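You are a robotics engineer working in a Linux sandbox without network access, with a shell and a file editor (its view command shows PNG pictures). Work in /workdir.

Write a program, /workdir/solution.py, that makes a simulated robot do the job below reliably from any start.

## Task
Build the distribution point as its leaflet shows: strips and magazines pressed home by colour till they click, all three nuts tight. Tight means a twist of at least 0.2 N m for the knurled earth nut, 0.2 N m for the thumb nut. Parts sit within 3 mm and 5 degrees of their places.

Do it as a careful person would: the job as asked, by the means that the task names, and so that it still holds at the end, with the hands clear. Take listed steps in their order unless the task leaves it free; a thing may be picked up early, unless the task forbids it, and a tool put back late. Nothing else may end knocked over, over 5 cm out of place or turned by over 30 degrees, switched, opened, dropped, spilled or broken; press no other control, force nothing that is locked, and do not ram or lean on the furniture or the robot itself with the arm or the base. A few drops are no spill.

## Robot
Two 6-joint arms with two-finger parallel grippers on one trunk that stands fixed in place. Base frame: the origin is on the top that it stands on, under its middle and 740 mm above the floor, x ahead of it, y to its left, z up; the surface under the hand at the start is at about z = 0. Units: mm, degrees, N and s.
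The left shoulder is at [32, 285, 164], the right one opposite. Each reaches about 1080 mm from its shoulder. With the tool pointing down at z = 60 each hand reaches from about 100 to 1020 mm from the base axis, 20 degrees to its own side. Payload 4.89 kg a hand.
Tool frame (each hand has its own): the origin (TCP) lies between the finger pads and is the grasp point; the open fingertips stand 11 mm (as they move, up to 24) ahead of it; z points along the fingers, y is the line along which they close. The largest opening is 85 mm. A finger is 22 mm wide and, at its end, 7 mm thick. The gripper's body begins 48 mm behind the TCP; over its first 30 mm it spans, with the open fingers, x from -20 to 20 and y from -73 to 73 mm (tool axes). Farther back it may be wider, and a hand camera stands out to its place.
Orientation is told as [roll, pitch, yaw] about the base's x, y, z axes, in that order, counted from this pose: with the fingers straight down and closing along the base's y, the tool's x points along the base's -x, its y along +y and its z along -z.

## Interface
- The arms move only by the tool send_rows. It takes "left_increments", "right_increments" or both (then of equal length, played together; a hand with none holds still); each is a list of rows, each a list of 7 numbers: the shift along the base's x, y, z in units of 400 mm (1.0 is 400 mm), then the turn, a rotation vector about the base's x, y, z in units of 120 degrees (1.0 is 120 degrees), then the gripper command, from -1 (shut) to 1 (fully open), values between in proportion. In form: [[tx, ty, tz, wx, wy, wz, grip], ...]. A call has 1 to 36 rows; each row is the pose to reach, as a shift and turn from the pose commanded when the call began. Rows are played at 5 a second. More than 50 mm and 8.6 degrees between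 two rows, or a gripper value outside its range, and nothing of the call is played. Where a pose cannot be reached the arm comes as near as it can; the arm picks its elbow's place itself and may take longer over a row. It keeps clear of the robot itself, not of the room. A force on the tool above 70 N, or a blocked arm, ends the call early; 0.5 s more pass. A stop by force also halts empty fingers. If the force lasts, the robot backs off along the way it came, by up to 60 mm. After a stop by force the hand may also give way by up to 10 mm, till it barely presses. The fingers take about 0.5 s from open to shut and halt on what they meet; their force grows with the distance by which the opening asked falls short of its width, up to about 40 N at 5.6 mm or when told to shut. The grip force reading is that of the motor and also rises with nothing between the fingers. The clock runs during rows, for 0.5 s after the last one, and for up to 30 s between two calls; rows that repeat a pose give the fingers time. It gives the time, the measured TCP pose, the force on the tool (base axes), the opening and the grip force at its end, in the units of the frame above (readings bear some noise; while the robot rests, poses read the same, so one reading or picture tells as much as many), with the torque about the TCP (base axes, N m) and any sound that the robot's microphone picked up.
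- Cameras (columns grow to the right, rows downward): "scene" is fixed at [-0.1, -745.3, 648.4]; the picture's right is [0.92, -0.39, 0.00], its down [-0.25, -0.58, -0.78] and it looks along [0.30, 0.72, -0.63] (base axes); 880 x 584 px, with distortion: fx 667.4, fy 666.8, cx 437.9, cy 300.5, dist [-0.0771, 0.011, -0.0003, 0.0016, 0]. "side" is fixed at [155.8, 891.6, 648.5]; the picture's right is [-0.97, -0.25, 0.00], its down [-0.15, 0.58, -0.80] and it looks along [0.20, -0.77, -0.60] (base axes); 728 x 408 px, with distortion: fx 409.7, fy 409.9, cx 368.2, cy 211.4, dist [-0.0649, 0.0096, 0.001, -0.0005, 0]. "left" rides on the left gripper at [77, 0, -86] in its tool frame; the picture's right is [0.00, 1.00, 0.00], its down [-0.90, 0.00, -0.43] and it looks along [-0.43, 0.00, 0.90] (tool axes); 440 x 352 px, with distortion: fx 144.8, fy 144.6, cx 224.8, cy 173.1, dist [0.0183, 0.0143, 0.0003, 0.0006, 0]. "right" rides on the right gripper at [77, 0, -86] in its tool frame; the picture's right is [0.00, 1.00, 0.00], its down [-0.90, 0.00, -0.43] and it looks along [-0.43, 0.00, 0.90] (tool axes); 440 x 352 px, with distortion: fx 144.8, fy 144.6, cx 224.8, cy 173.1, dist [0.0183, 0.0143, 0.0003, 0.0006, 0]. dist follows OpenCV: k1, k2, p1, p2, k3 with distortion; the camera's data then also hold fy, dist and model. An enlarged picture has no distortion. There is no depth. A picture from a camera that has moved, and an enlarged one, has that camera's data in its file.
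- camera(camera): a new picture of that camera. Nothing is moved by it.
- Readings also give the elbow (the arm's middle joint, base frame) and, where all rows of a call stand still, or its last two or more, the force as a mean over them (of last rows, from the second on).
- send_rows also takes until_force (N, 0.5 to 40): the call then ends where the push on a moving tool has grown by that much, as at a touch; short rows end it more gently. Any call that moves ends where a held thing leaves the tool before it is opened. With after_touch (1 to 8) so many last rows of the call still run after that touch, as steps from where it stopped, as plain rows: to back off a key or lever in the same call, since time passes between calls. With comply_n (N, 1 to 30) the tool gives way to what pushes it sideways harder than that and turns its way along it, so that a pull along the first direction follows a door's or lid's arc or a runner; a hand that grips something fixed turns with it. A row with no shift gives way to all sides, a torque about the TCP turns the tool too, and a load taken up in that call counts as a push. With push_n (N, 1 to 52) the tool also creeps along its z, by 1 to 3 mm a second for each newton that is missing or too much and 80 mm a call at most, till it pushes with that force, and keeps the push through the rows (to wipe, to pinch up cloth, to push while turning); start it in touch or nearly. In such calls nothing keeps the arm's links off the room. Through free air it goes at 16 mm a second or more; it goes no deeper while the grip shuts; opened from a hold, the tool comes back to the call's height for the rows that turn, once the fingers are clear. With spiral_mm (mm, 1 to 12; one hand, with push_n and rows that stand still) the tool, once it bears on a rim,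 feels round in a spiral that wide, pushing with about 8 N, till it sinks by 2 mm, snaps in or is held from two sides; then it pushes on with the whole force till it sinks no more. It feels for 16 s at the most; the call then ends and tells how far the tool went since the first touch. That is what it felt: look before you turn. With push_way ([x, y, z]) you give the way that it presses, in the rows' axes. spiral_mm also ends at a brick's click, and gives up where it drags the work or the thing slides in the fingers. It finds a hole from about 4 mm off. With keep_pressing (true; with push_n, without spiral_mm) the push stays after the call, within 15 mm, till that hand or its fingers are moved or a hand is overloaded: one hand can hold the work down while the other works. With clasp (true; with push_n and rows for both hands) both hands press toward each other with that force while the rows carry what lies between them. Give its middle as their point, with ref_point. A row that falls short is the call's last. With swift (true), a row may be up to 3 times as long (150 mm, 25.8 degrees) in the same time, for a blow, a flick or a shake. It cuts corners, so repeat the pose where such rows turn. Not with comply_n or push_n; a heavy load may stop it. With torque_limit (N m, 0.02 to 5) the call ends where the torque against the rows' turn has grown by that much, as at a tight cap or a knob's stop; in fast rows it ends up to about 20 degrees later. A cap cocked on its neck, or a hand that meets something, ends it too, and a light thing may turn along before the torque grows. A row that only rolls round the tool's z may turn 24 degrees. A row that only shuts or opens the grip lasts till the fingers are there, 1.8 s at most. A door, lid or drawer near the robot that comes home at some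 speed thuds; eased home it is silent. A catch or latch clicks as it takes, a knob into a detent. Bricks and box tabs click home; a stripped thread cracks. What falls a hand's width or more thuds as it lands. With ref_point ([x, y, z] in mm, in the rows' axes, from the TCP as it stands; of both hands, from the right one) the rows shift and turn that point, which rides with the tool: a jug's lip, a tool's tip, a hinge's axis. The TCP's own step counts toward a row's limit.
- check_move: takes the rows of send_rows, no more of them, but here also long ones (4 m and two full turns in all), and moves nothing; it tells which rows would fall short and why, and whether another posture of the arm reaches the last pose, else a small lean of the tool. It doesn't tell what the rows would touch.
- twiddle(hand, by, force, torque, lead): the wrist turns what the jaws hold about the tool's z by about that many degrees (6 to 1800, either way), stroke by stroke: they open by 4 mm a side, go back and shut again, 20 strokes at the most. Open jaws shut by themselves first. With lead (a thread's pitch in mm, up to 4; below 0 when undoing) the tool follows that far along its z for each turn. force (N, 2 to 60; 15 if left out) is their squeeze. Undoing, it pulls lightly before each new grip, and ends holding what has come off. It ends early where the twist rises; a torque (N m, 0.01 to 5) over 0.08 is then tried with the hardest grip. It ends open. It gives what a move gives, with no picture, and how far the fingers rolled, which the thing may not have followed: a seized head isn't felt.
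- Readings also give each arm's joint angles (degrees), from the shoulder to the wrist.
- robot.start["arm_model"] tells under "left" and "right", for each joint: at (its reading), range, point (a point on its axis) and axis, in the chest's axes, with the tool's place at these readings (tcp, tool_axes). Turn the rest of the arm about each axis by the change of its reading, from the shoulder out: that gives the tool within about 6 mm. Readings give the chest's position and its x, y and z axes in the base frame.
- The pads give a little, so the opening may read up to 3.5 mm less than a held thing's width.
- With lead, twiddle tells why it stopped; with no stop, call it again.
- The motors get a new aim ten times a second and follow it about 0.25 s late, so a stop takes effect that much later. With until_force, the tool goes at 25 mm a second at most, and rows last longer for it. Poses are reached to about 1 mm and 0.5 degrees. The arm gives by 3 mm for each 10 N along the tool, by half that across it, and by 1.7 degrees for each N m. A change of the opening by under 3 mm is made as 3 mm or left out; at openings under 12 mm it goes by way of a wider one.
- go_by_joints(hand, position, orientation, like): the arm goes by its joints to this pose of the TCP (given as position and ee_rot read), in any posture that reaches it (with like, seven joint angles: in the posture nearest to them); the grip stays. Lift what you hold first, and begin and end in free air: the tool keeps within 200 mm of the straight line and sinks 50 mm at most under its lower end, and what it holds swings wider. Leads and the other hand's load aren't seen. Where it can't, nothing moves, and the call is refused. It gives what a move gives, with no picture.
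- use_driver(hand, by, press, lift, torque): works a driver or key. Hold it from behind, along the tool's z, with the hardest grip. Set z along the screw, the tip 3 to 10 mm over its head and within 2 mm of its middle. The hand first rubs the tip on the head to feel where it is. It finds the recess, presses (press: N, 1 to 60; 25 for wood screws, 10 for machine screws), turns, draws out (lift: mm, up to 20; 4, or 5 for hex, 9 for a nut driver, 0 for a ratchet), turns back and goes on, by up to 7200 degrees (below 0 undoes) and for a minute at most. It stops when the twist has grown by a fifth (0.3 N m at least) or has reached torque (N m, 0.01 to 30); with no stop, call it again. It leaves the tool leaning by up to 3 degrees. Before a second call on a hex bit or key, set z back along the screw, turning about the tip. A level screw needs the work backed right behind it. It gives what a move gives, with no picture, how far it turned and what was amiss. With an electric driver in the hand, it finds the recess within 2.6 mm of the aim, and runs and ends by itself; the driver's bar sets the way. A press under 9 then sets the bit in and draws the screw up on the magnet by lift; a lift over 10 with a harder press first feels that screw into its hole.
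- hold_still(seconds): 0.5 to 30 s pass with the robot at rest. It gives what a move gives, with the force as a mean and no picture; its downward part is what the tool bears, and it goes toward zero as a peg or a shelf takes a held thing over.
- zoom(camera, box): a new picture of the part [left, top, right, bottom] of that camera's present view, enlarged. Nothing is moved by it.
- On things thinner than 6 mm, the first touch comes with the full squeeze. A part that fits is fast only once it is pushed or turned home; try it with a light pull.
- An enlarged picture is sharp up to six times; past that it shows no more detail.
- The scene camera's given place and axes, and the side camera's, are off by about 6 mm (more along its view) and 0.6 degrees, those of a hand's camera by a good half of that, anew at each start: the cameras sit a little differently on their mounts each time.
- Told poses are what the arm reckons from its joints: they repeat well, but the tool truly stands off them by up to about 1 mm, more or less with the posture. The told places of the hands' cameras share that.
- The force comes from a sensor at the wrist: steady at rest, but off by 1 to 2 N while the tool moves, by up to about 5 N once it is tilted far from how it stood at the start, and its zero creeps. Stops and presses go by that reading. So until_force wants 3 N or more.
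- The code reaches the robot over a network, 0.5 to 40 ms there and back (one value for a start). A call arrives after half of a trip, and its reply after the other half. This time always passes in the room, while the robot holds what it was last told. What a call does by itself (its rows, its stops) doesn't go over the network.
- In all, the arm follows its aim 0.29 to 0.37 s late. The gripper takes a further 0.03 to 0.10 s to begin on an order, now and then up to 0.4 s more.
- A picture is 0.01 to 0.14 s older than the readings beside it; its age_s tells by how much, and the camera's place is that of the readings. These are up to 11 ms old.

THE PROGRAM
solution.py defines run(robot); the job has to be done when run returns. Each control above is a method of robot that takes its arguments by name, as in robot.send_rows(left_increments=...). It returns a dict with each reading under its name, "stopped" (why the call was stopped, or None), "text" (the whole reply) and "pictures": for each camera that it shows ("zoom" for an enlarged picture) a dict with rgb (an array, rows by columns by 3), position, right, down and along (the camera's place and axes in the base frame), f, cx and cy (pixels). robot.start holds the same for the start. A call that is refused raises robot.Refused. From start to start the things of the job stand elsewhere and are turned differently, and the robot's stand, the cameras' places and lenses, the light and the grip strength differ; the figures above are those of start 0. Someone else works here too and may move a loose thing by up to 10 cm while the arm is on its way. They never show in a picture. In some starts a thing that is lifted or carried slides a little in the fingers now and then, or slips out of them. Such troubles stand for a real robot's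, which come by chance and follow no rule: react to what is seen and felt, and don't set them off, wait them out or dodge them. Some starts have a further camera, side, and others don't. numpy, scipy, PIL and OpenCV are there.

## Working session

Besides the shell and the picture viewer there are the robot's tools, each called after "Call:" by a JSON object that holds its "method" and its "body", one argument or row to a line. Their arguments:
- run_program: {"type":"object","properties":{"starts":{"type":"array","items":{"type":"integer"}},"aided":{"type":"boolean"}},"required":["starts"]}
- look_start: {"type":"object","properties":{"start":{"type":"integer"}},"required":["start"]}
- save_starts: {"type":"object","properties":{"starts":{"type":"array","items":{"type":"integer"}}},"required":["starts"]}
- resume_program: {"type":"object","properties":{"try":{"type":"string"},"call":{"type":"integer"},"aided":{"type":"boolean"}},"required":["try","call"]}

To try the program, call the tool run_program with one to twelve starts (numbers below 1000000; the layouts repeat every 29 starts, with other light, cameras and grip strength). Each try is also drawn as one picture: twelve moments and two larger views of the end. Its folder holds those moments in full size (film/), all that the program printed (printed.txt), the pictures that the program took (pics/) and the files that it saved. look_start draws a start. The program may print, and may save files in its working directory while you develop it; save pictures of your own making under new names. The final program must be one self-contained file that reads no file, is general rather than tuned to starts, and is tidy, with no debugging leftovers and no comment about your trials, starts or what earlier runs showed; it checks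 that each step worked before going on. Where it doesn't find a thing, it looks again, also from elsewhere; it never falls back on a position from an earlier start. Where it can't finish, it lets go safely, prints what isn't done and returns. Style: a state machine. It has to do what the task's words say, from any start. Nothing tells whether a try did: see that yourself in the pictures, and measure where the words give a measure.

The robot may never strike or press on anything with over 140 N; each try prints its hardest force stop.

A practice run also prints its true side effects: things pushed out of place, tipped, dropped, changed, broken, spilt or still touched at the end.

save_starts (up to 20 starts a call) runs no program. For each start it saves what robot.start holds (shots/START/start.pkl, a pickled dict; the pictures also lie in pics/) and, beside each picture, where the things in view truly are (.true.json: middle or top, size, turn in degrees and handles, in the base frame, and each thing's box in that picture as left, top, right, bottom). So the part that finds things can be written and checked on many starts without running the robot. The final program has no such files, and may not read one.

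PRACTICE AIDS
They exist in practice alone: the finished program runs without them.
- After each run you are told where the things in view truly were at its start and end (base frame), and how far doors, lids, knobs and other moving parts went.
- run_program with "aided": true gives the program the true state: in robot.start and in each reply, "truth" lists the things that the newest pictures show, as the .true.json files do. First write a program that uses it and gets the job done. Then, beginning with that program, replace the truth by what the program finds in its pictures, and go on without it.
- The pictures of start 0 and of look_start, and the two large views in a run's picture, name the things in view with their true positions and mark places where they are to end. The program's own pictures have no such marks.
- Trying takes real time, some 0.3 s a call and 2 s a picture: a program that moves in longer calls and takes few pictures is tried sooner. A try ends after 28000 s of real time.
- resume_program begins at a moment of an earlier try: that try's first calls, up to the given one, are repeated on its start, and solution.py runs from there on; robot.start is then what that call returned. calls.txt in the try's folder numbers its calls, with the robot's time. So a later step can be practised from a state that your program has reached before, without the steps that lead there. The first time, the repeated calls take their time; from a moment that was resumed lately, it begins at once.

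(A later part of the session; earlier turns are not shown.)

```bash
cd /workdir/dev; cat e_room.py
```

```text
# -------------------------------------------------------------------------------------------------- room

TABLE_X, TABLE_Y = np.arange(-100, 760, 5.0), np.arange(-1400, 1000, 5.0)
BACK_LEAN = math.radians(25)    # leaflets that stand at the back lean away at least this far
BACK_TOP = 270.0
WALL = 668.0                    # the arms stay before this x, behind which a wall may stand
AMPLE = 12.0                    # so much room to spare is as good as any
HOVER = 70.0                    # how far before a grip the hand stops to look
GAUGE = 14.0                    # how far over the case's first touch a part is lined up
HAND_GAP = 46.0                 # between two hands along a part that both hold
STROKE = 180.0                  # how far the wrist rolls in one stroke on a nut
STRAY = 250.0                   # how far a part may be from where it was lost
LIKELY, SURE = 0.66, 0.8        # scores of a thing that is seen from afar
PARKS = [np.array([azimuth, 330.0, 520.0, 90.0, 90.0, 0.0]) for azimuth in (35, 80, 5, 120, 155)]


class Way(typing.NamedTuple):
    """A way to pick a part up: by which arm, with which of its grips, and how far the fingers open for it."""
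    arm: Arm
    number: int
    grip: np.ndarray
    opening: float


class Room:
    """What is known of the table and the things on it, and how the arms can move among them."""

    def __init__(self, robot):
        self.arms = Arm(robot, "right"), Arm(robot, "left")
        self.case, self.parts = Thing("case", CASE, "grey"), make_parts()
        self.things = [self.case, *self.parts]
        self.cells = lattice(TABLE_X, TABLE_Y, [0.0])[:, :, 0]
        self.bare = np.zeros(self.cells.shape[:2], np.uint8)    # the table is known to be clear of anything else
        self.foot = np.full(len(TABLE_Y), 450.0)                # where that ends at the back, for each y
        self.bumps = []                                         # (arm, tool) where a move was blocked

    def other(self, arm):
        return self.arms[arm is self.arms[0]]

    def placed(self):
        """The things that lie on the table or sit in the case, with their poses."""
        if self.case.pose is not None:
            yield from ((part, self.case.pose @ part.seat) for part in self.parts if part.seated)
        yield from ((thing, thing.pose) for thing in self.things if thing.pose is not None)

    def footprint(self, thing, at, margin):
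        """A map of the table's cells that lie within the margin of the thing."""
        corners = (apply(at, thing.solid.corners)[:, 1::-1] - (TABLE_Y[0], TABLE_X[0])) / 5
        hull = cv2.convexHull(corners.round().astype(np.int32))
        cells = cv2.fillConvexPoly(np.zeros_like(self.bare), hull, 1)
        return cv2.polylines(cells, [hull], True, 1, 1 + round(margin / 2.5))

    def note_bare(self, cells):
        self.bare |= cells
        blocked = cv2.dilate(self.bare, np.ones((24, 1)), anchor=(0, 0)) == 0
        blocked[TABLE_X < 450], blocked[-1] = False, True
        self.foot = TABLE_X[blocked.argmax(0)]

    def sought(self):
        """The loose things whose places are not surely known."""
        held = [arm.part for arm in self.arms]
        return [thing for thing in self.things if not thing.seated and thing not in held and thing.score < SURE]

    def doubt_round(self, place):
        """The loose parts round a place where one was lost may have been moved by it."""
        for part in self.parts:
            if part.pose is not None and math.dist(part.pose[:2, 3], place) < STRAY:
                part.score = min(part.score, LIKELY)

    def may_hold(self, patch, x, y):
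        """Whether a thing of this patch may lie there: on the table, and not where one as large is sure to be."""
        near = np.linalg.norm(self.cells[..., :2] - (x, y), axis=2) < patch[0] / 2 + 30
        claims = [thing.block.distance(apply(inv(at), [(x, y, 5)]))[0] < 4 for thing, at in self.placed()
                  if thing.kind.patch >= patch and thing.score >= SURE]
        return self.bare[near].mean() > 0.15 and not any(claims)

    def note_sighting(self, like, at, score):
        """Takes it that a thing like this one lies there, unless a better or larger one is known to."""
        area = self.footprint(like, at, 0)
        rivals = [thing for thing in self.things if thing.pose is not None
                  and (self.footprint(thing, thing.pose, 0) & area).sum() > 0.5 * min(area.sum(), thing.size[0] * thing.size[1] / 25)]
        if any((thing.kind.patch, thing.score) > (like.kind.patch, score) for thing in rivals):
            return
        for thing in rivals:
            thing.pose, thing.score = None, 0.0
        twins = [thing for thing in self.sought() if (thing.kind, thing.colour) == (like.kind, like.colour) and thing.score < score]
        if twins:
            thing = min(twins, key=lambda twin: twin.score)
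            thing.pose, thing.score = at, score
            self.note_bare(self.footprint(thing, at, 15))

    # room to spare

    def from_back(self, balls):
        """How far the balls are from the wall and from what stands before it."""
        x, y, z, radius = balls[balls[:, 0] + balls[:, 3] > self.foot.min() - 40].T[:, :, None]
        ahead = np.maximum((self.foot[::2] - x) * math.cos(BACK_LEAN) + z * math.sin(BACK_LEAN), z - BACK_TOP)
        distance = np.minimum(np.hypot(np.maximum(ahead, 0), np.maximum(np.abs(y - TABLE_Y[::2]) - 5, 0)), WALL - x)
        return (distance - radius).min(initial=99.0)

    def from_things(self, balls, but):
        nearest = 99.0
        balls = balls[balls[:, 2] - balls[:, 3] < 150]
        for thing, at in self.placed():
            if thing is not but and len(balls):
                local = apply(inv(at), balls[:, :3])
                near = (np.abs(local - thing.middle) - thing.size / 2).max(1) - balls[:, 3] < 30
                if near.any():
                    nearest = min(nearest, (thing.block.distance(local[near]) - balls[near, 3]).min())
        return nearest

    def spare(self, arm, tool, opening, part=None, hold=None, other=None, careful=False):
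        """The room to spare at a pose, up to AMPLE; below 0 the arm cannot be there.

        The part rides in the hand if its hold is given, and other holds the balls of the other arm.
        A careful move may bring the fingers close to things and the part into touch with them.
        """
        stance = arm.stance(tool)
        if arm.slack(stance) < 0:
            return arm.slack(stance) - 50
        inner, fore, wrist = arm.links(stance)
        hand = moved(hand_balls(round(opening)), tool)
        load = moved(part.hull, tool @ hold) if part and hold is not None else hand[:0]
        outer = np.vstack([hand, load, wrist])
        low = np.vstack([hand, wrist]) if careful else outer
        things = min(self.from_things(low, part), 99 if careful else (low[:, 2] - low[:, 3]).min())
        gaps = [AMPLE, 2 * arm.slack(stance), 4 * (things - 0.5) if careful else things - 8,
                self.from_back(np.vstack([outer, fore])) - 6, ball_gap(np.vstack([outer, fore, inner]), TRUNK) - 10,
                ball_gap(wrist, inner) - 30, ball_gap(np.vstack([hand, load]), inner) - 15,
                ball_gap(np.vstack([hand[hand[:, 3] > 0], load]), fore) - 10]
        gaps += [max(np.subtract(gap(tool, bump), (45, 20))) for bumped, bump in self.bumps if bumped is arm]
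        if other is not None:
            gaps.append(ball_gap(np.vstack([outer, fore, inner]), other) - 20)
        return min(gaps)

    def best_park(self, arm, tools):
        """Where the other arm can wait while this one goes to those poses, and the room between them."""
        other = self.other(arm)
        balls = np.vstack([arm.body(tool, 40) for tool in tools])
        parks = [other.tool_pose(park) for park in PARKS]
        rooms = [min(AMPLE, ball_gap(balls, other.body(park, 50)) - 18) for park in parks]
        best = np.argmax([room + 5 * (room > 4 and gap(park, other.at)[0] < 20) for room, park in zip(rooms, parks)])
        return parks[best], rooms[best]

    def spare_for(self, arm, poses, part):
        """The least room for a careful step through (tool, opening, hold) poses, with the other arm parked."""
        least = AMPLE
        for tool, opening, hold in poses:
            least = min(least, self.spare(arm, tool, opening, part, hold, careful=True))
            if least < 0:
                return least
        return min(least, self.best_park(arm, [poses[0][0], poses[-1][0]])[1])

    # routes

    @staticmethod
    def routes(start, end, short):
        """Lists of stances that lead from one stance to another, the plainer ones first."""
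        if short:
            yield [start, end]
        for height in (250, 330, 430, 560, 0):
            first, last = (np.r_[s[:2], max(s[2], height), s[3:]] for s in (start, end))
            yield [start, first, last, end]
            for reach in (330, 240, 450):
                near, far = (np.r_[s[0], reach, s[2:]] for s in (first, last))
                yield [start, first, (near + far) / 2, last, end]
                yield [start, first, near, far, last, end]
                yield [start, near, far, last, end]
                yield [start, first, near, far, end]
        dice = np.random.default_rng(0)
        for _ in range(150):
            first, last = (s + dice.normal(0, (15, 110, 0, 10, 10, 25)) + (0, 0, dice.uniform(0, 250), 0, 0, 0)
                           for s in (start, end))
            yield [start, first, last, end]

    def travel(self, arm, goal, opening=None):
        """Takes the tool to the goal through free air, with the other arm where it stands."""
        other = self.other(arm)
        other_balls = np.vstack([other.body()] + [moved(other.part.hull, other.at @ other.hold)] if other.part else [other.body()])
        width = max(arm.opening, opening or 0)

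        def spare(tool):
            return self.spare(arm, tool, width, arm.part, arm.hold, other_balls)

        least = min(0.0, spare(arm.at), spare(goal)) - 1
        refusals = 0
        for stances in self.routes(arm.stance(arm.at), arm.stance(goal), gap(arm.at, goal)[0] < 110):
            if any(spare(arm.tool_pose(stance)) < least for stance in stances[1:-1]):
                continue
            path = [arm.tool_pose(stance) for stance in arm.sweep(stances)]
            if all(spare(tool) >= least for tool in path[::-1]):
                if arm.can_play(path):
                    return self.follow(arm, path, opening)
                refusals += 1
                if refusals == 6:
                    break
        raise Trouble(f"no free way was found for the {arm.side} arm")

    def follow(self, arm, path, opening):
        """Plays a route; where something blocks it, the arm goes back a little and keeps away from there."""
        try:
            arm.follow(path, opening)
        except Trouble as trouble:
            if "blocked" in str(trouble) or "force" in str(trouble):
                reached = int(np.argmin([np.dot(gap(arm.at, tool), (1, 6)) for tool in path]))
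                self.bumps.append((arm, path[min(reached + 1, len(path) - 1)]))
                arm.slide(path[max(reached - 2, 0)])
            raise

    def make_way(self, arm, tools):
        """Parks the other arm clear of these poses."""
        other, park = self.other(arm), self.best_park(arm, tools)[0]
        if gap(other.at, park)[0] > 20:
            try:
                self.travel(other, park)
            except Trouble:
                self.travel(arm, arm.tool_pose(PARKS[0]))
                self.travel(other, park)

    def vantages(self, spot, height, wanted_yaw):
        """(arm, tool) for the poses from which a camera looks straight down on the spot, the best first."""
        options = []
        for arm, yaw in itertools.product(self.arms, range(0, 360, 45)):
            tool = on_table(*spot, yaw) @ shift(CAMERA[0, 3], 0, height) @ TOOL_DOWN
            room = self.spare(arm, tool, FULL_OPENING, arm.part, arm.hold)
            if room >= 0:
                sight = chain((*spot, 0), (*spot, height), 0, 12)
                room = min(room, self.best_park(arm, [tool])[1], ball_gap(sight, arm.links(arm.stance(tool))[0]) / 4 + 2)
                cost = abs(wrap(yaw - wanted_yaw)) / 30 + arm.stance(tool)[1] / 150 + 6 * bool(arm.part)
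                options.append((room - cost, arm, tool))
        return [option[1:] for option in sorted(options, key=lambda option: -option[0])]

    # grips

    def hover_over(self, arm, tool, part, hold):
        """A pose near the tool's in which the part hangs higher than the case, wherever that stands, and its room."""
        outward = unit((tool[:3, 3] - arm.column * arm.mirror) * (1, 1, 0))
        hovers = [pose(at=outward * aside + Z * (POST_TOP + 22 - part.seat[2, 3])) @ tool
                  for aside in ((0,) if part.kind is COVER else (0, -45, 45))]
        rooms = [self.spare_for(arm, [(hover, part.kind.width, hold)], part) for hover in hovers[:1]]
        rooms += [self.spare_for(arm, [(hover, part.kind.width, hold)], part) for hover in hovers[1:] if rooms[0] < 4]
        return hovers[np.argmax(rooms)], max(rooms)

    def seat_options(self, arm, part, hold):
        """(merit, yaw) for the ways round in which the arm can fit the part with this hold, the best first."""
        options = []
        for yaw in range(0, 360, 30 if part.kind is NUT else 180):
            tool = self.case.pose @ part.seat @ turn(Z, yaw) @ inv(hold)
            poses = [(tool, part.kind.width, hold), (shift(z=part.kind.entry + GAUGE) @ tool, part.kind.width, hold)]
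            if part.kind is NUT:
                poses += [(tool @ turn(Z, roll), 38, None) for roll in np.linspace(-10, STROKE + 3, 7)]
            rolls = [arm.stance(p[0])[5] for p in poses]
            room = self.spare_for(arm, poses, part) if np.abs(np.diff(rolls)).max() < 90 else -1
            if room >= 0:
                room = min(room, self.hover_over(arm, tool, part, hold)[1])
            if room >= 0:
                options.append((room - abs(rolls[0] - arm.stance(arm.at)[5]) / 90, yaw))
        return sorted(options, reverse=True)

    def best_pick(self, part, at, busy, setbacks, least=-math.inf):
        """The best way to pick the part up from that pose, or None if none has the least merit.

        busy is the arm that last worked; setbacks are counted by arm and by way.
        """
        up, options = nearest_axis(at[2, :3]), []
        for arm, (number, (cost, grip)), extra in itertools.product(self.arms, enumerate(part.grips(up)), (16, 9)):
            cost += 3 * (extra < 16) + (arm is not busy) + 8 * setbacks[arm, number] + 2 * setbacks[arm]
            options.append((cost, Way(arm, number, grip, min(part.width(inv(grip)) + extra, FULL_OPENING))))
        best, seats = None, {}
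        for cost, way in sorted(options, key=lambda option: option[0]):
            if least > AMPLE - cost - 2:
                break
            arm, tool, hold, back = way.arm, at @ way.grip, part.squared(inv(way.grip)), shift(z=-HOVER / 2)
            poses = [(tool, way.opening, None), (tool @ back, way.opening, None),
                     (shift(z=lift_of(part)) @ tool, part.width(hold), hold), (tool @ back @ back, way.opening, None)]
            room = self.spare_for(arm, poses, part)
            if room < 0:
                continue
            if up[2] > 0:
                if way[:2] not in seats:
                    seats[way[:2]] = self.seat_options(arm, part, hold)
                cost += 3 - min(3, seats[way[:2]][0][0]) if seats[way[:2]] else DETOUR
            sight = chain((tool @ CAMERA)[:3, 3], apply(at, part.middle), 0, 20)
            cost += 6 * (self.from_things(sight, part) < 0)
            cost += abs(arm.stance(tool)[5] - arm.stance(arm.at)[5]) / 120 + arm.stance(tool)[1] / 300
            if room - cost > least:
                best, least = way, room - cost
        return best

    def meetings(self, giver):
        """(merit, giver's tool, taker's grip) for ways to pass the giver's part on a quarter turn nearer to upright."""
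        taker, part, hold = self.other(giver), giver.part, giver.hold
        held_at = inv(hold)[0, 3]
        along = held_at - math.copysign(HAND_GAP, held_at)
        side = nearest_axis(-hold[2, :3] * (0, 1, 1))
        across = -giver.mirror[1] * Y
        options = []
        for top, yaw, tilt, swing, x, y, z in itertools.product([(0, 1, 0), (0, -1, 0)] if side[2] else [(0, 0, 1)], (0, 180),
                                                                (45, 30, 60), (0, 25, -25), (330, 260), (0, -120, 120), (250, 330)):
            cost = abs(tilt - 45) / 10 + abs(swing) / 15 + (x != 330) + abs(y) / 100 + (z != 250)
            options.append((cost, top, yaw, tilt, swing, x, y, z))
        found = []
        for cost, top, yaw, tilt, swing, x, y, z in sorted(options):
            sine, cosine = math.sin(math.radians(tilt)), math.cos(math.radians(tilt))
            new_side, new_top = Z * cosine - across * sine, Z * sine + across * cosine
            turned = np.c_[new_side, new_top, np.cross(new_side, new_top)] @ np.array([side, top, np.cross(side, top)])
            at = on_table(x, y, swing) @ pose(turned, z * Z)
            given, grip = at @ inv(hold), part.grip(top, yaw, along)
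            taken, back = at @ grip, shift(z=-HOVER)
            giving, taking = part.width(hold) + 18, part.width(inv(grip)) + 20
            apart = ball_gap(giver.body(given, giving), taker.body(taken, taking))
            room = min(self.spare(giver, given, giving, part, hold), self.spare(giver, given @ back, giving), 4 * apart,
                       self.spare(taker, taken, taking, part, inv(grip)), self.spare(taker, taken @ back, taking))
            if room >= 0:
                cost += abs(taker.stance(taken)[5]) / 120 + 5 * (top[2] and not self.seat_options(taker, part, inv(grip)))
                found.append((room - cost, given, grip))
            if len(found) == 6:
                break
        return sorted(found, key=lambda option: -option[0])

    def free_spots(self, arm, tries):
        """Poses in which the arm can set its part down with room round it; each further try begins elsewhere."""
        part, hold = arm.part, arm.hold
        taken = np.bitwise_or.reduce([self.footprint(thing, at, 10) for thing, at in self.placed()])
        free = self.bare & ~taken & (self.cells[..., 0] > 120) & (self.cells[..., 0] < self.foot - 30)
        spots = self.cells[::8, ::8][free[::8, ::8] > 0]
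        wanted, opening = (330, (0, -150, 150)[tries % 3], 0), min(part.width(hold) + 12, FULL_OPENING)
        for x, y, _ in sorted(spots, key=lambda spot: np.linalg.norm(spot - wanted)):
            for yaw in np.roll((0, 180, 90, 270, 45, 225, 135, 315), tries):
                at = on_table(x, y, yaw) @ part.resting(part.rest_in(hold))
                tool = at @ inv(hold)
                poses = [(tool, opening, hold), (tool @ shift(z=-HOVER), opening, None), (shift(z=lift_of(part)) @ tool, opening, hold)]
                if free[self.footprint(part, at, 20) > 0].all() and self.spare_for(arm, poses, part) > 3:
                    yield at

    def best_spot(self, arm, tries):
        """A free spot for the arm's part, if possible one from which it can be picked up for its next step."""
        fallback = None
        for count, at in enumerate(self.free_spots(arm, tries)):
            if self.best_pick(arm.part, at, arm, collections.Counter(), AMPLE - DETOUR):
                return at
            fallback = at if fallback is None else fallback
            if count > (20 if at[2, 2] > 0.5 else 200):
                break
        if fallback is None:
            raise Trouble("no free spot was found for it")
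        return fallback


def lift_of(part):
    """How far a part is raised straight up before it is carried."""
    return 25.0 if part.kind is COVER else HOVER
```

```bash
cd /workdir/dev; cat f_eyes.py
```

```text
# -------------------------------------------------------------------------------------------------- eyes

OVERVIEW = (89, 0, 361, 218)    # of a hand camera's picture: what lies under and ahead of the camera
FINGERS = (135, 150, 315, 294)
CONFIRMED = 0.55                # the score that a close look has to reach
# How a part may have moved in the fingers (not at all, out along them, freely): the doubt that this has to
# overcome, and the spread, reach and step of the search for it.
SLIDES = [(0.0, (0.5, 0.3, 0.15, 0.15, 0.3, 0.3), (0,) * 6, (0.6,) * 6),
          (0.04, (0.5, 0.3, 8, 0.2, 0.7, 0.3), (0, 0, 18, 0, 0, 0), (1,) * 6),
          (0.09, (8, 0.8, 8, 0.5, 8, 0.5), (15, 0, 15, 0, 12, 0), (1.5, 1, 1.5, 1, 3, 1))]


def pads_solid():
    """The edges that the open fingers show to their camera, in the tool frame."""
    half = FULL_OPENING / 2
    lines = np.array([((11, half + 6.3, -25.6), (11, half + 6.3, 4)), ((11, half + 1.27, -25.6), (11, half + 1.27, 4)),
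                      ((11, half + 2, -26.6), (11, half + 6, -26.6)), ((-11.3, half, -21.6), (-11.3, half, 4)),
                      ((-4, half, 11), (4, half, 11)), ((10, half + 1.5, 8.57), (10, half + 5.5, 8.57))])
    return Solid([(0, 1, 0, 1, -20, -19, "~")], lines=[*lines, *(lines * (1, -1, 1))])


def level_frame(thing, at):
    """An upright frame at the thing's middle, with x along its length."""
    return pose(turn(Z, heading(at))[:3, :3], apply(at, thing.middle))


def around(thing, at, margin):
    """The corners of a box that holds the thing with a margin."""
    return apply(at, thing.solid.corners + margin * np.sign(thing.solid.corners - thing.middle))


def best_match(view, thing, solid, trials, tries=1, in_view=0.8):
    """The best (score, pose) of the searches that are given as (doubt, guess, frame, spread, reach, step).

    It counts against a pose if less than that share of the thing is in view, and for it if it explains more edges.
    """
    matches = []
    for doubt, *search in trials:
        at, score = view.search(solid, *search, thing.halo, tries)
        score -= doubt + 0.3 * max(0.0, in_view - view.likeness(solid, at, thing.halo)[1])
        matches.append((score + 0.12 * math.log(1 + len(view.outline(solid, at, 0)[0])), score, at))
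    return max(matches, key=lambda match: match[0])[1:]


class Eyes:
    """Finds and measures things with the hand cameras."""

    def __init__(self, robot, room):
        self.robot, self.room = robot, room

    def look(self, arm, box):
        picture = self.robot.zoom(camera=arm.side, box=[int(edge) for edge in box])["pictures"]["zoom"]
        arm.at = camera_pose(picture) @ inv(CAMERA)
        view = View(picture, arm.mount)
        view.blank_out(np.vstack([TRUNK, self.room.other(arm).body(), *arm.links(arm.stance(arm.at))[:2]]))
        return view

    def look_at(self, arm, points):
        """A view that is enlarged as far as it can be with the points in it."""
        local = apply(inv(arm.at @ CAMERA @ arm.mount), points)
        slopes = np.clip(local[:, :2] / np.maximum(local[:, 2:], 10), -2, 2)
        square, (k1, k2) = (slopes ** 2).sum(1, keepdims=True), arm.lens.get("dist", (0, 0))[:2]
        pixels = slopes * (1 + k1 * square + k2 * square ** 2) * arm.lens["f"] + (arm.lens["cx"], arm.lens["cy"])
        size = np.array(arm.lens["rgb"].shape[1::-1])
        low, high = np.clip(pixels.min(0), 0, size), np.clip(pixels.max(0), 0, size)
        span = size * np.clip(((high - low + 6) / size).max(), 1 / 6, 1)
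        corner = np.clip((low + high - span) / 2, 0, size - span)
        return self.look(arm, (*corner, *(corner + span)))

    def screen(self, view, target, at):
        """Tells the view what may stand before the target: the hands and the other things."""
        def extent(solid, where):
            pixels = view.project(apply(where, solid.corners))
            return pixels.min(0), pixels.max(0)

        arms, case = self.room.arms, self.room.case
        things = [*self.room.placed(), *((arm.part, arm.at @ arm.hold) for arm in arms if arm.part)]
        solids = [(thing.solid if thing.kind is COVER and target is case else thing.block, where) for thing, where in things
                  if thing is not target and not (thing.done and target is case)]
        solids += [(hand_solid(round(arm.opening)), arm.at) for arm in arms if np.linalg.norm(arm.at[:3, 3] - view.eye) < 300]
        (low, high), margin = extent(target.solid, at), 20 * view.scale(at[:3, 3])
        view.screens = [(solid, where) for solid, where in solids
                        if (extent(solid, where)[0] < high + margin).all() and (extent(solid, where)[1] > low - margin).all()]

    def calibrate(self, arm):
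        """Finds how the camera truly sits on the hand, from the open fingers in its picture."""
        view = self.look(arm, FINGERS)
        told = arm.at @ CAMERA
        pads, share = view.search(pads_solid(), arm.at, told, (4, 4, 6, 0.4, 0.4, 0.4), (7, 7, 12, 0, 0, 0), (1.5, 1, 1.5, 1, 1, 1))
        if share > CONFIRMED:
            arm.mount, arm.calibrated = inv(told) @ arm.at @ inv(pads) @ view.pose, True

    # finding

    def scan(self, arm, missing):
        """Maps the bare table under the camera, and looks there for the things that are not surely found."""
        room = self.room
        view = self.look(arm, OVERVIEW)
        view.blank_out(moved(hand_balls(round(arm.opening)), arm.at) + (0, 0, 0, 5))
        wood, covered = view.plan("wood", room.cells)
        room.note_bare(cv2.morphologyEx(((wood > 0.5) & covered).astype(np.uint8), cv2.MORPH_OPEN, np.ones((2, 2))))
        for patch, shade in sorted({(thing.kind.patch, thing.colour) for thing in room.sought()}, reverse=True):
            for _, x, y, yaw in view.notice(shade, patch, 5):
                wanted = any((thing.kind.patch, thing.colour) == (patch, shade) for thing in room.sought())
                if wanted and room.may_hold(patch, x, y):
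                    self.identify(arm, shade, patch, on_table(x, y, yaw))
        if missing.last_place is not None and missing.kind is not CASE:
            for _, x, y, yaw in view.notice(missing.colour, missing.kind.patch, 8):
                if missing.score < SURE and math.dist((x, y), missing.last_place) < STRAY:
                    self.rummage(arm, missing, on_table(x, y, yaw) @ shift(z=missing.kind.patch[2]))

    def look_at_patch(self, arm, patch, frame, margin):
        box = lattice((-1, 1), (-1, 1), (0, 1)).reshape(-1, 3) * (patch[0] / 2 + margin, patch[1] / 2 + margin, 2 * patch[2])
        return self.look_at(arm, apply(frame, box))

    def identify(self, arm, shade, patch, frame):
        """Takes a closer look at a patch on the table, and notes the thing of its shade that matches it best."""
        reach = 20 if patch == CASE.patch else 10
        view = self.look_at_patch(arm, patch, frame, reach)
        view.screens = [(hand_solid(round(arm.opening)), arm.at)]
        things = sorted((thing for thing in self.room.things if thing.colour == shade), key=lambda thing: thing.last_place is not None)
        sightings = []
        for thing in {thing.kind: thing for thing in things}.values():
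            trials, kind = [], thing.kind
            for up in kind.rests if kind.snaps or thing.last_place is not None else kind.rests[:1]:
                swing = (0, 1) if kind is NUT and up[2] else (20, 10) if kind in (NUT, GROMMET) else (6, 3)
                for yaw in range(0, 360, 90 if kind is CASE else 45 if up[0] else 360):
                    trials.append((0.02 * (up[2] <= 0 and not kind.snaps), frame @ turn(Z, yaw) @ thing.resting(up), frame,
                                   (30, 30, 0.3, 0.1, 0.1, 30), (reach, reach, 0, 0, 0, swing[0]), (2.5, 2.5, 2.5, 1, 1, swing[1])))
            sightings.append((*best_match(view, thing, thing.sketch, trials), thing))
        score, at, thing = max(sightings, key=lambda sighting: sighting[0])
        if score > LIKELY:
            self.room.note_sighting(thing, at, score)

    def rummage(self, arm, part, frame):
        """Takes a closer look at a patch, for a part that may have fallen on or against other things."""
        view = self.look_at_patch(arm, part.kind.patch, frame, 15)
        back = unit(view.eye - frame[:3, 3])
        level = pose(at=back * (50 - frame[2, 3]) / back[2]) @ frame
        across = unit(np.cross(back, frame[:3, 0]))
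        facing = pose(np.c_[np.cross(across, back), across, back], level[:3, 3])
        self.screen(view, part, level @ pose(at=-part.middle))
        small = part.kind in (NUT, GROMMET)
        reach = (7.5 if small else 15, 7.5, 44, 0, 0 if part.kind is NUT else 24, 0 if small else 6)
        trials = [(0.04, level @ turn(Z, yaw) @ turn(X, roll) @ pose(at=-part.middle), facing, (30, 30, 30, 15, 15, 15),
                   reach, (2.5, 2.5, 11, 1, 12, 6))
                  for yaw in range(0, 180, 30 if small else 180) for roll in range(0, 180 if part.kind is GROMMET else 360, 30)]
        score, at = best_match(view, part, part.sketch, trials)
        if score > max(LIKELY - 0.04, part.score) and apply(at, part.hull[:, :3])[:, 2].min() > -10:
            part.pose, part.score = at, score

    # measuring

    def measure(self, view, thing, guess, frame, spread, reach, step):
        """The thing's pose near the guess, or None if the view doesn't show it there."""
        self.screen(view, thing, guess)
        at, score = view.search(thing.solid, guess, frame, spread, reach, step, thing.halo)
        return at if score > CONFIRMED else None

    def measure_lying(self, arm, thing, reach, faces=False):
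        """Measures a thing where it should lie, on any of its faces if so asked; it is lost if it isn't there."""
        view = self.look_at(arm, around(thing, thing.pose, reach))
        self.screen(view, thing, thing.pose)
        if view.likeness(thing.solid, thing.pose, thing.halo)[1] < 0.3:
            return
        frame, flat = level_frame(thing, thing.pose), thing.lies_flat()
        swing = 0 if thing.kind is NUT and abs(thing.pose[2, 2]) > 0.9 else min(12.0, math.degrees(reach / thing.size[0]))
        spread = (10, 10, min(0.5, thing.size[0] / 200), 0.2, 0.2, max(swing, 0.01)) if flat else (10, 10, 6, 5, 5, 5)
        search = frame, spread, (reach, reach, 0 if flat else reach / 2, 0, 0, swing), (1.5, 1.5, 3, 1, 1, max(swing / 3, 0.1))
        guesses = [thing.pose @ pose(at=thing.middle) @ turn(X, roll) @ pose(at=-thing.middle)
                   for roll in range(0, 360, 360 if not faces else 180 if thing.kind is NUT else 90)]
        trials = [(0.04 * (k > 0), thing.settled(guess) if flat else guess, *search) for k, guess in enumerate(guesses)]
        score, at = best_match(view, thing, thing.solid, trials, 3, 0.3)
        if score < CONFIRMED:
            thing.lose(thing.pose)
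            raise Trouble(f"the {thing.name} is not where it was")
        thing.pose, thing.score = at, 1.0

    def look_into_fingers(self, arm):
        view = self.look_at(arm, around(arm.part, arm.at @ arm.hold, 10))
        self.screen(view, arm.part, arm.at @ arm.hold)
        return view

    def learn_hold(self, arm):
        """Notes how the part looks that has just been gripped, to tell later whether it has slid."""
        view, part = self.look_into_fingers(arm), arm.part
        at = view.fit(part.solid, arm.at @ arm.hold, arm.at, (1.5, 0.4, min(1.0, part.size[0] / 150), 0.3, 0.3, 0.3))[0]
        arm.hold, arm.looks = inv(arm.at) @ at, view.trace(part.solid, at)

    def measure_hold(self, arm):
        """Measures how the part sits in the fingers; a larger change has to fit the picture clearly better."""
        view = self.look_into_fingers(arm)
        guess, options = arm.at @ arm.hold, []
        for doubt, spread, reach, step in SLIDES:
            at, share = view.search(arm.looks, guess, arm.at, spread, reach, step)
            options.append((share - doubt, at))
            if share > 0.9 - doubt:
                break
        score, at = max(options, key=lambda option: option[0])
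        if score < 0.42:
            at = self.measure(view, arm.part, guess, arm.at @ shift(z=12), (12, 0.8, 12, 0.5, 20, 0.5), (16, 0, 20, 0, 60, 0), (2, 2, 2, 1, 4, 1))
            if at is None:
                raise Trouble("it is not seen in the fingers")
            arm.looks = view.trace(arm.part.solid, at)
        arm.hold = inv(arm.at) @ at

    def measure_offered(self, arm):
        """The pose of the part that the other hand holds out to this one."""
        giver = self.room.other(arm)
        part, guess = giver.part, giver.at @ giver.hold
        view = self.look_at(arm, around(part, guess, 8))
        at = self.measure(view, part, guess, guess @ pose(at=part.middle), (3, 3, 3, 1, 1, 1), (4.5, 4.5, 4.5, 0, 0, 0), (1.5,) * 6)
        if at is None:
            raise Trouble("it is not seen in the other hand")
        return at

    def measure_seat(self, arm):
        """Measures the case from close by, round the seat of the held part."""
        case = self.room.case
        seat = case.pose @ arm.part.seat
        view = self.look_at(arm, np.vstack([around(arm.part, arm.at @ arm.hold, 3), around(arm.part, seat, 14)]))
        self.screen(view, case, case.pose)
        at, share = view.fit(case.solid, case.pose, seat, (1, 1, 0.5, 0.1, 0.1, 0.3))
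        if share < 0.4:
            raise Trouble("its seat is not where it was")
        case.pose = at

    def measure_seated(self, arm, part):
        """The pose of a part that should sit at its seat, or None; any other has to fit the picture clearly better."""
        seat = self.room.case.pose @ part.seat
        view, frame, half = self.look_at(arm, around(part, seat, 12)), level_frame(part, seat), part.kind.entry / 2
        self.screen(view, part, seat)
        loose = (0.5, 0.5, 5, 0.1, 0.1, 0.1) if part.kind is NUT else (1, 1, 5, 1, part.size[0] / 40, 2)
        trials = [(0.0, seat, frame, (0.5, 0.5, 0.3, 0.2, 0.2, 0.2), (0,) * 6, (1,) * 6),
                  (0.06, shift(z=half + 1.5) @ seat, frame, loose, (1.5, 1.5, half, 0, 0, 0), (1.5,) * 6)]
        score, at = best_match(view, part, part.solid, trials, 3, 0.3)
        return at if score > CONFIRMED - (0.15 if part.tight else 0.06) else None
```

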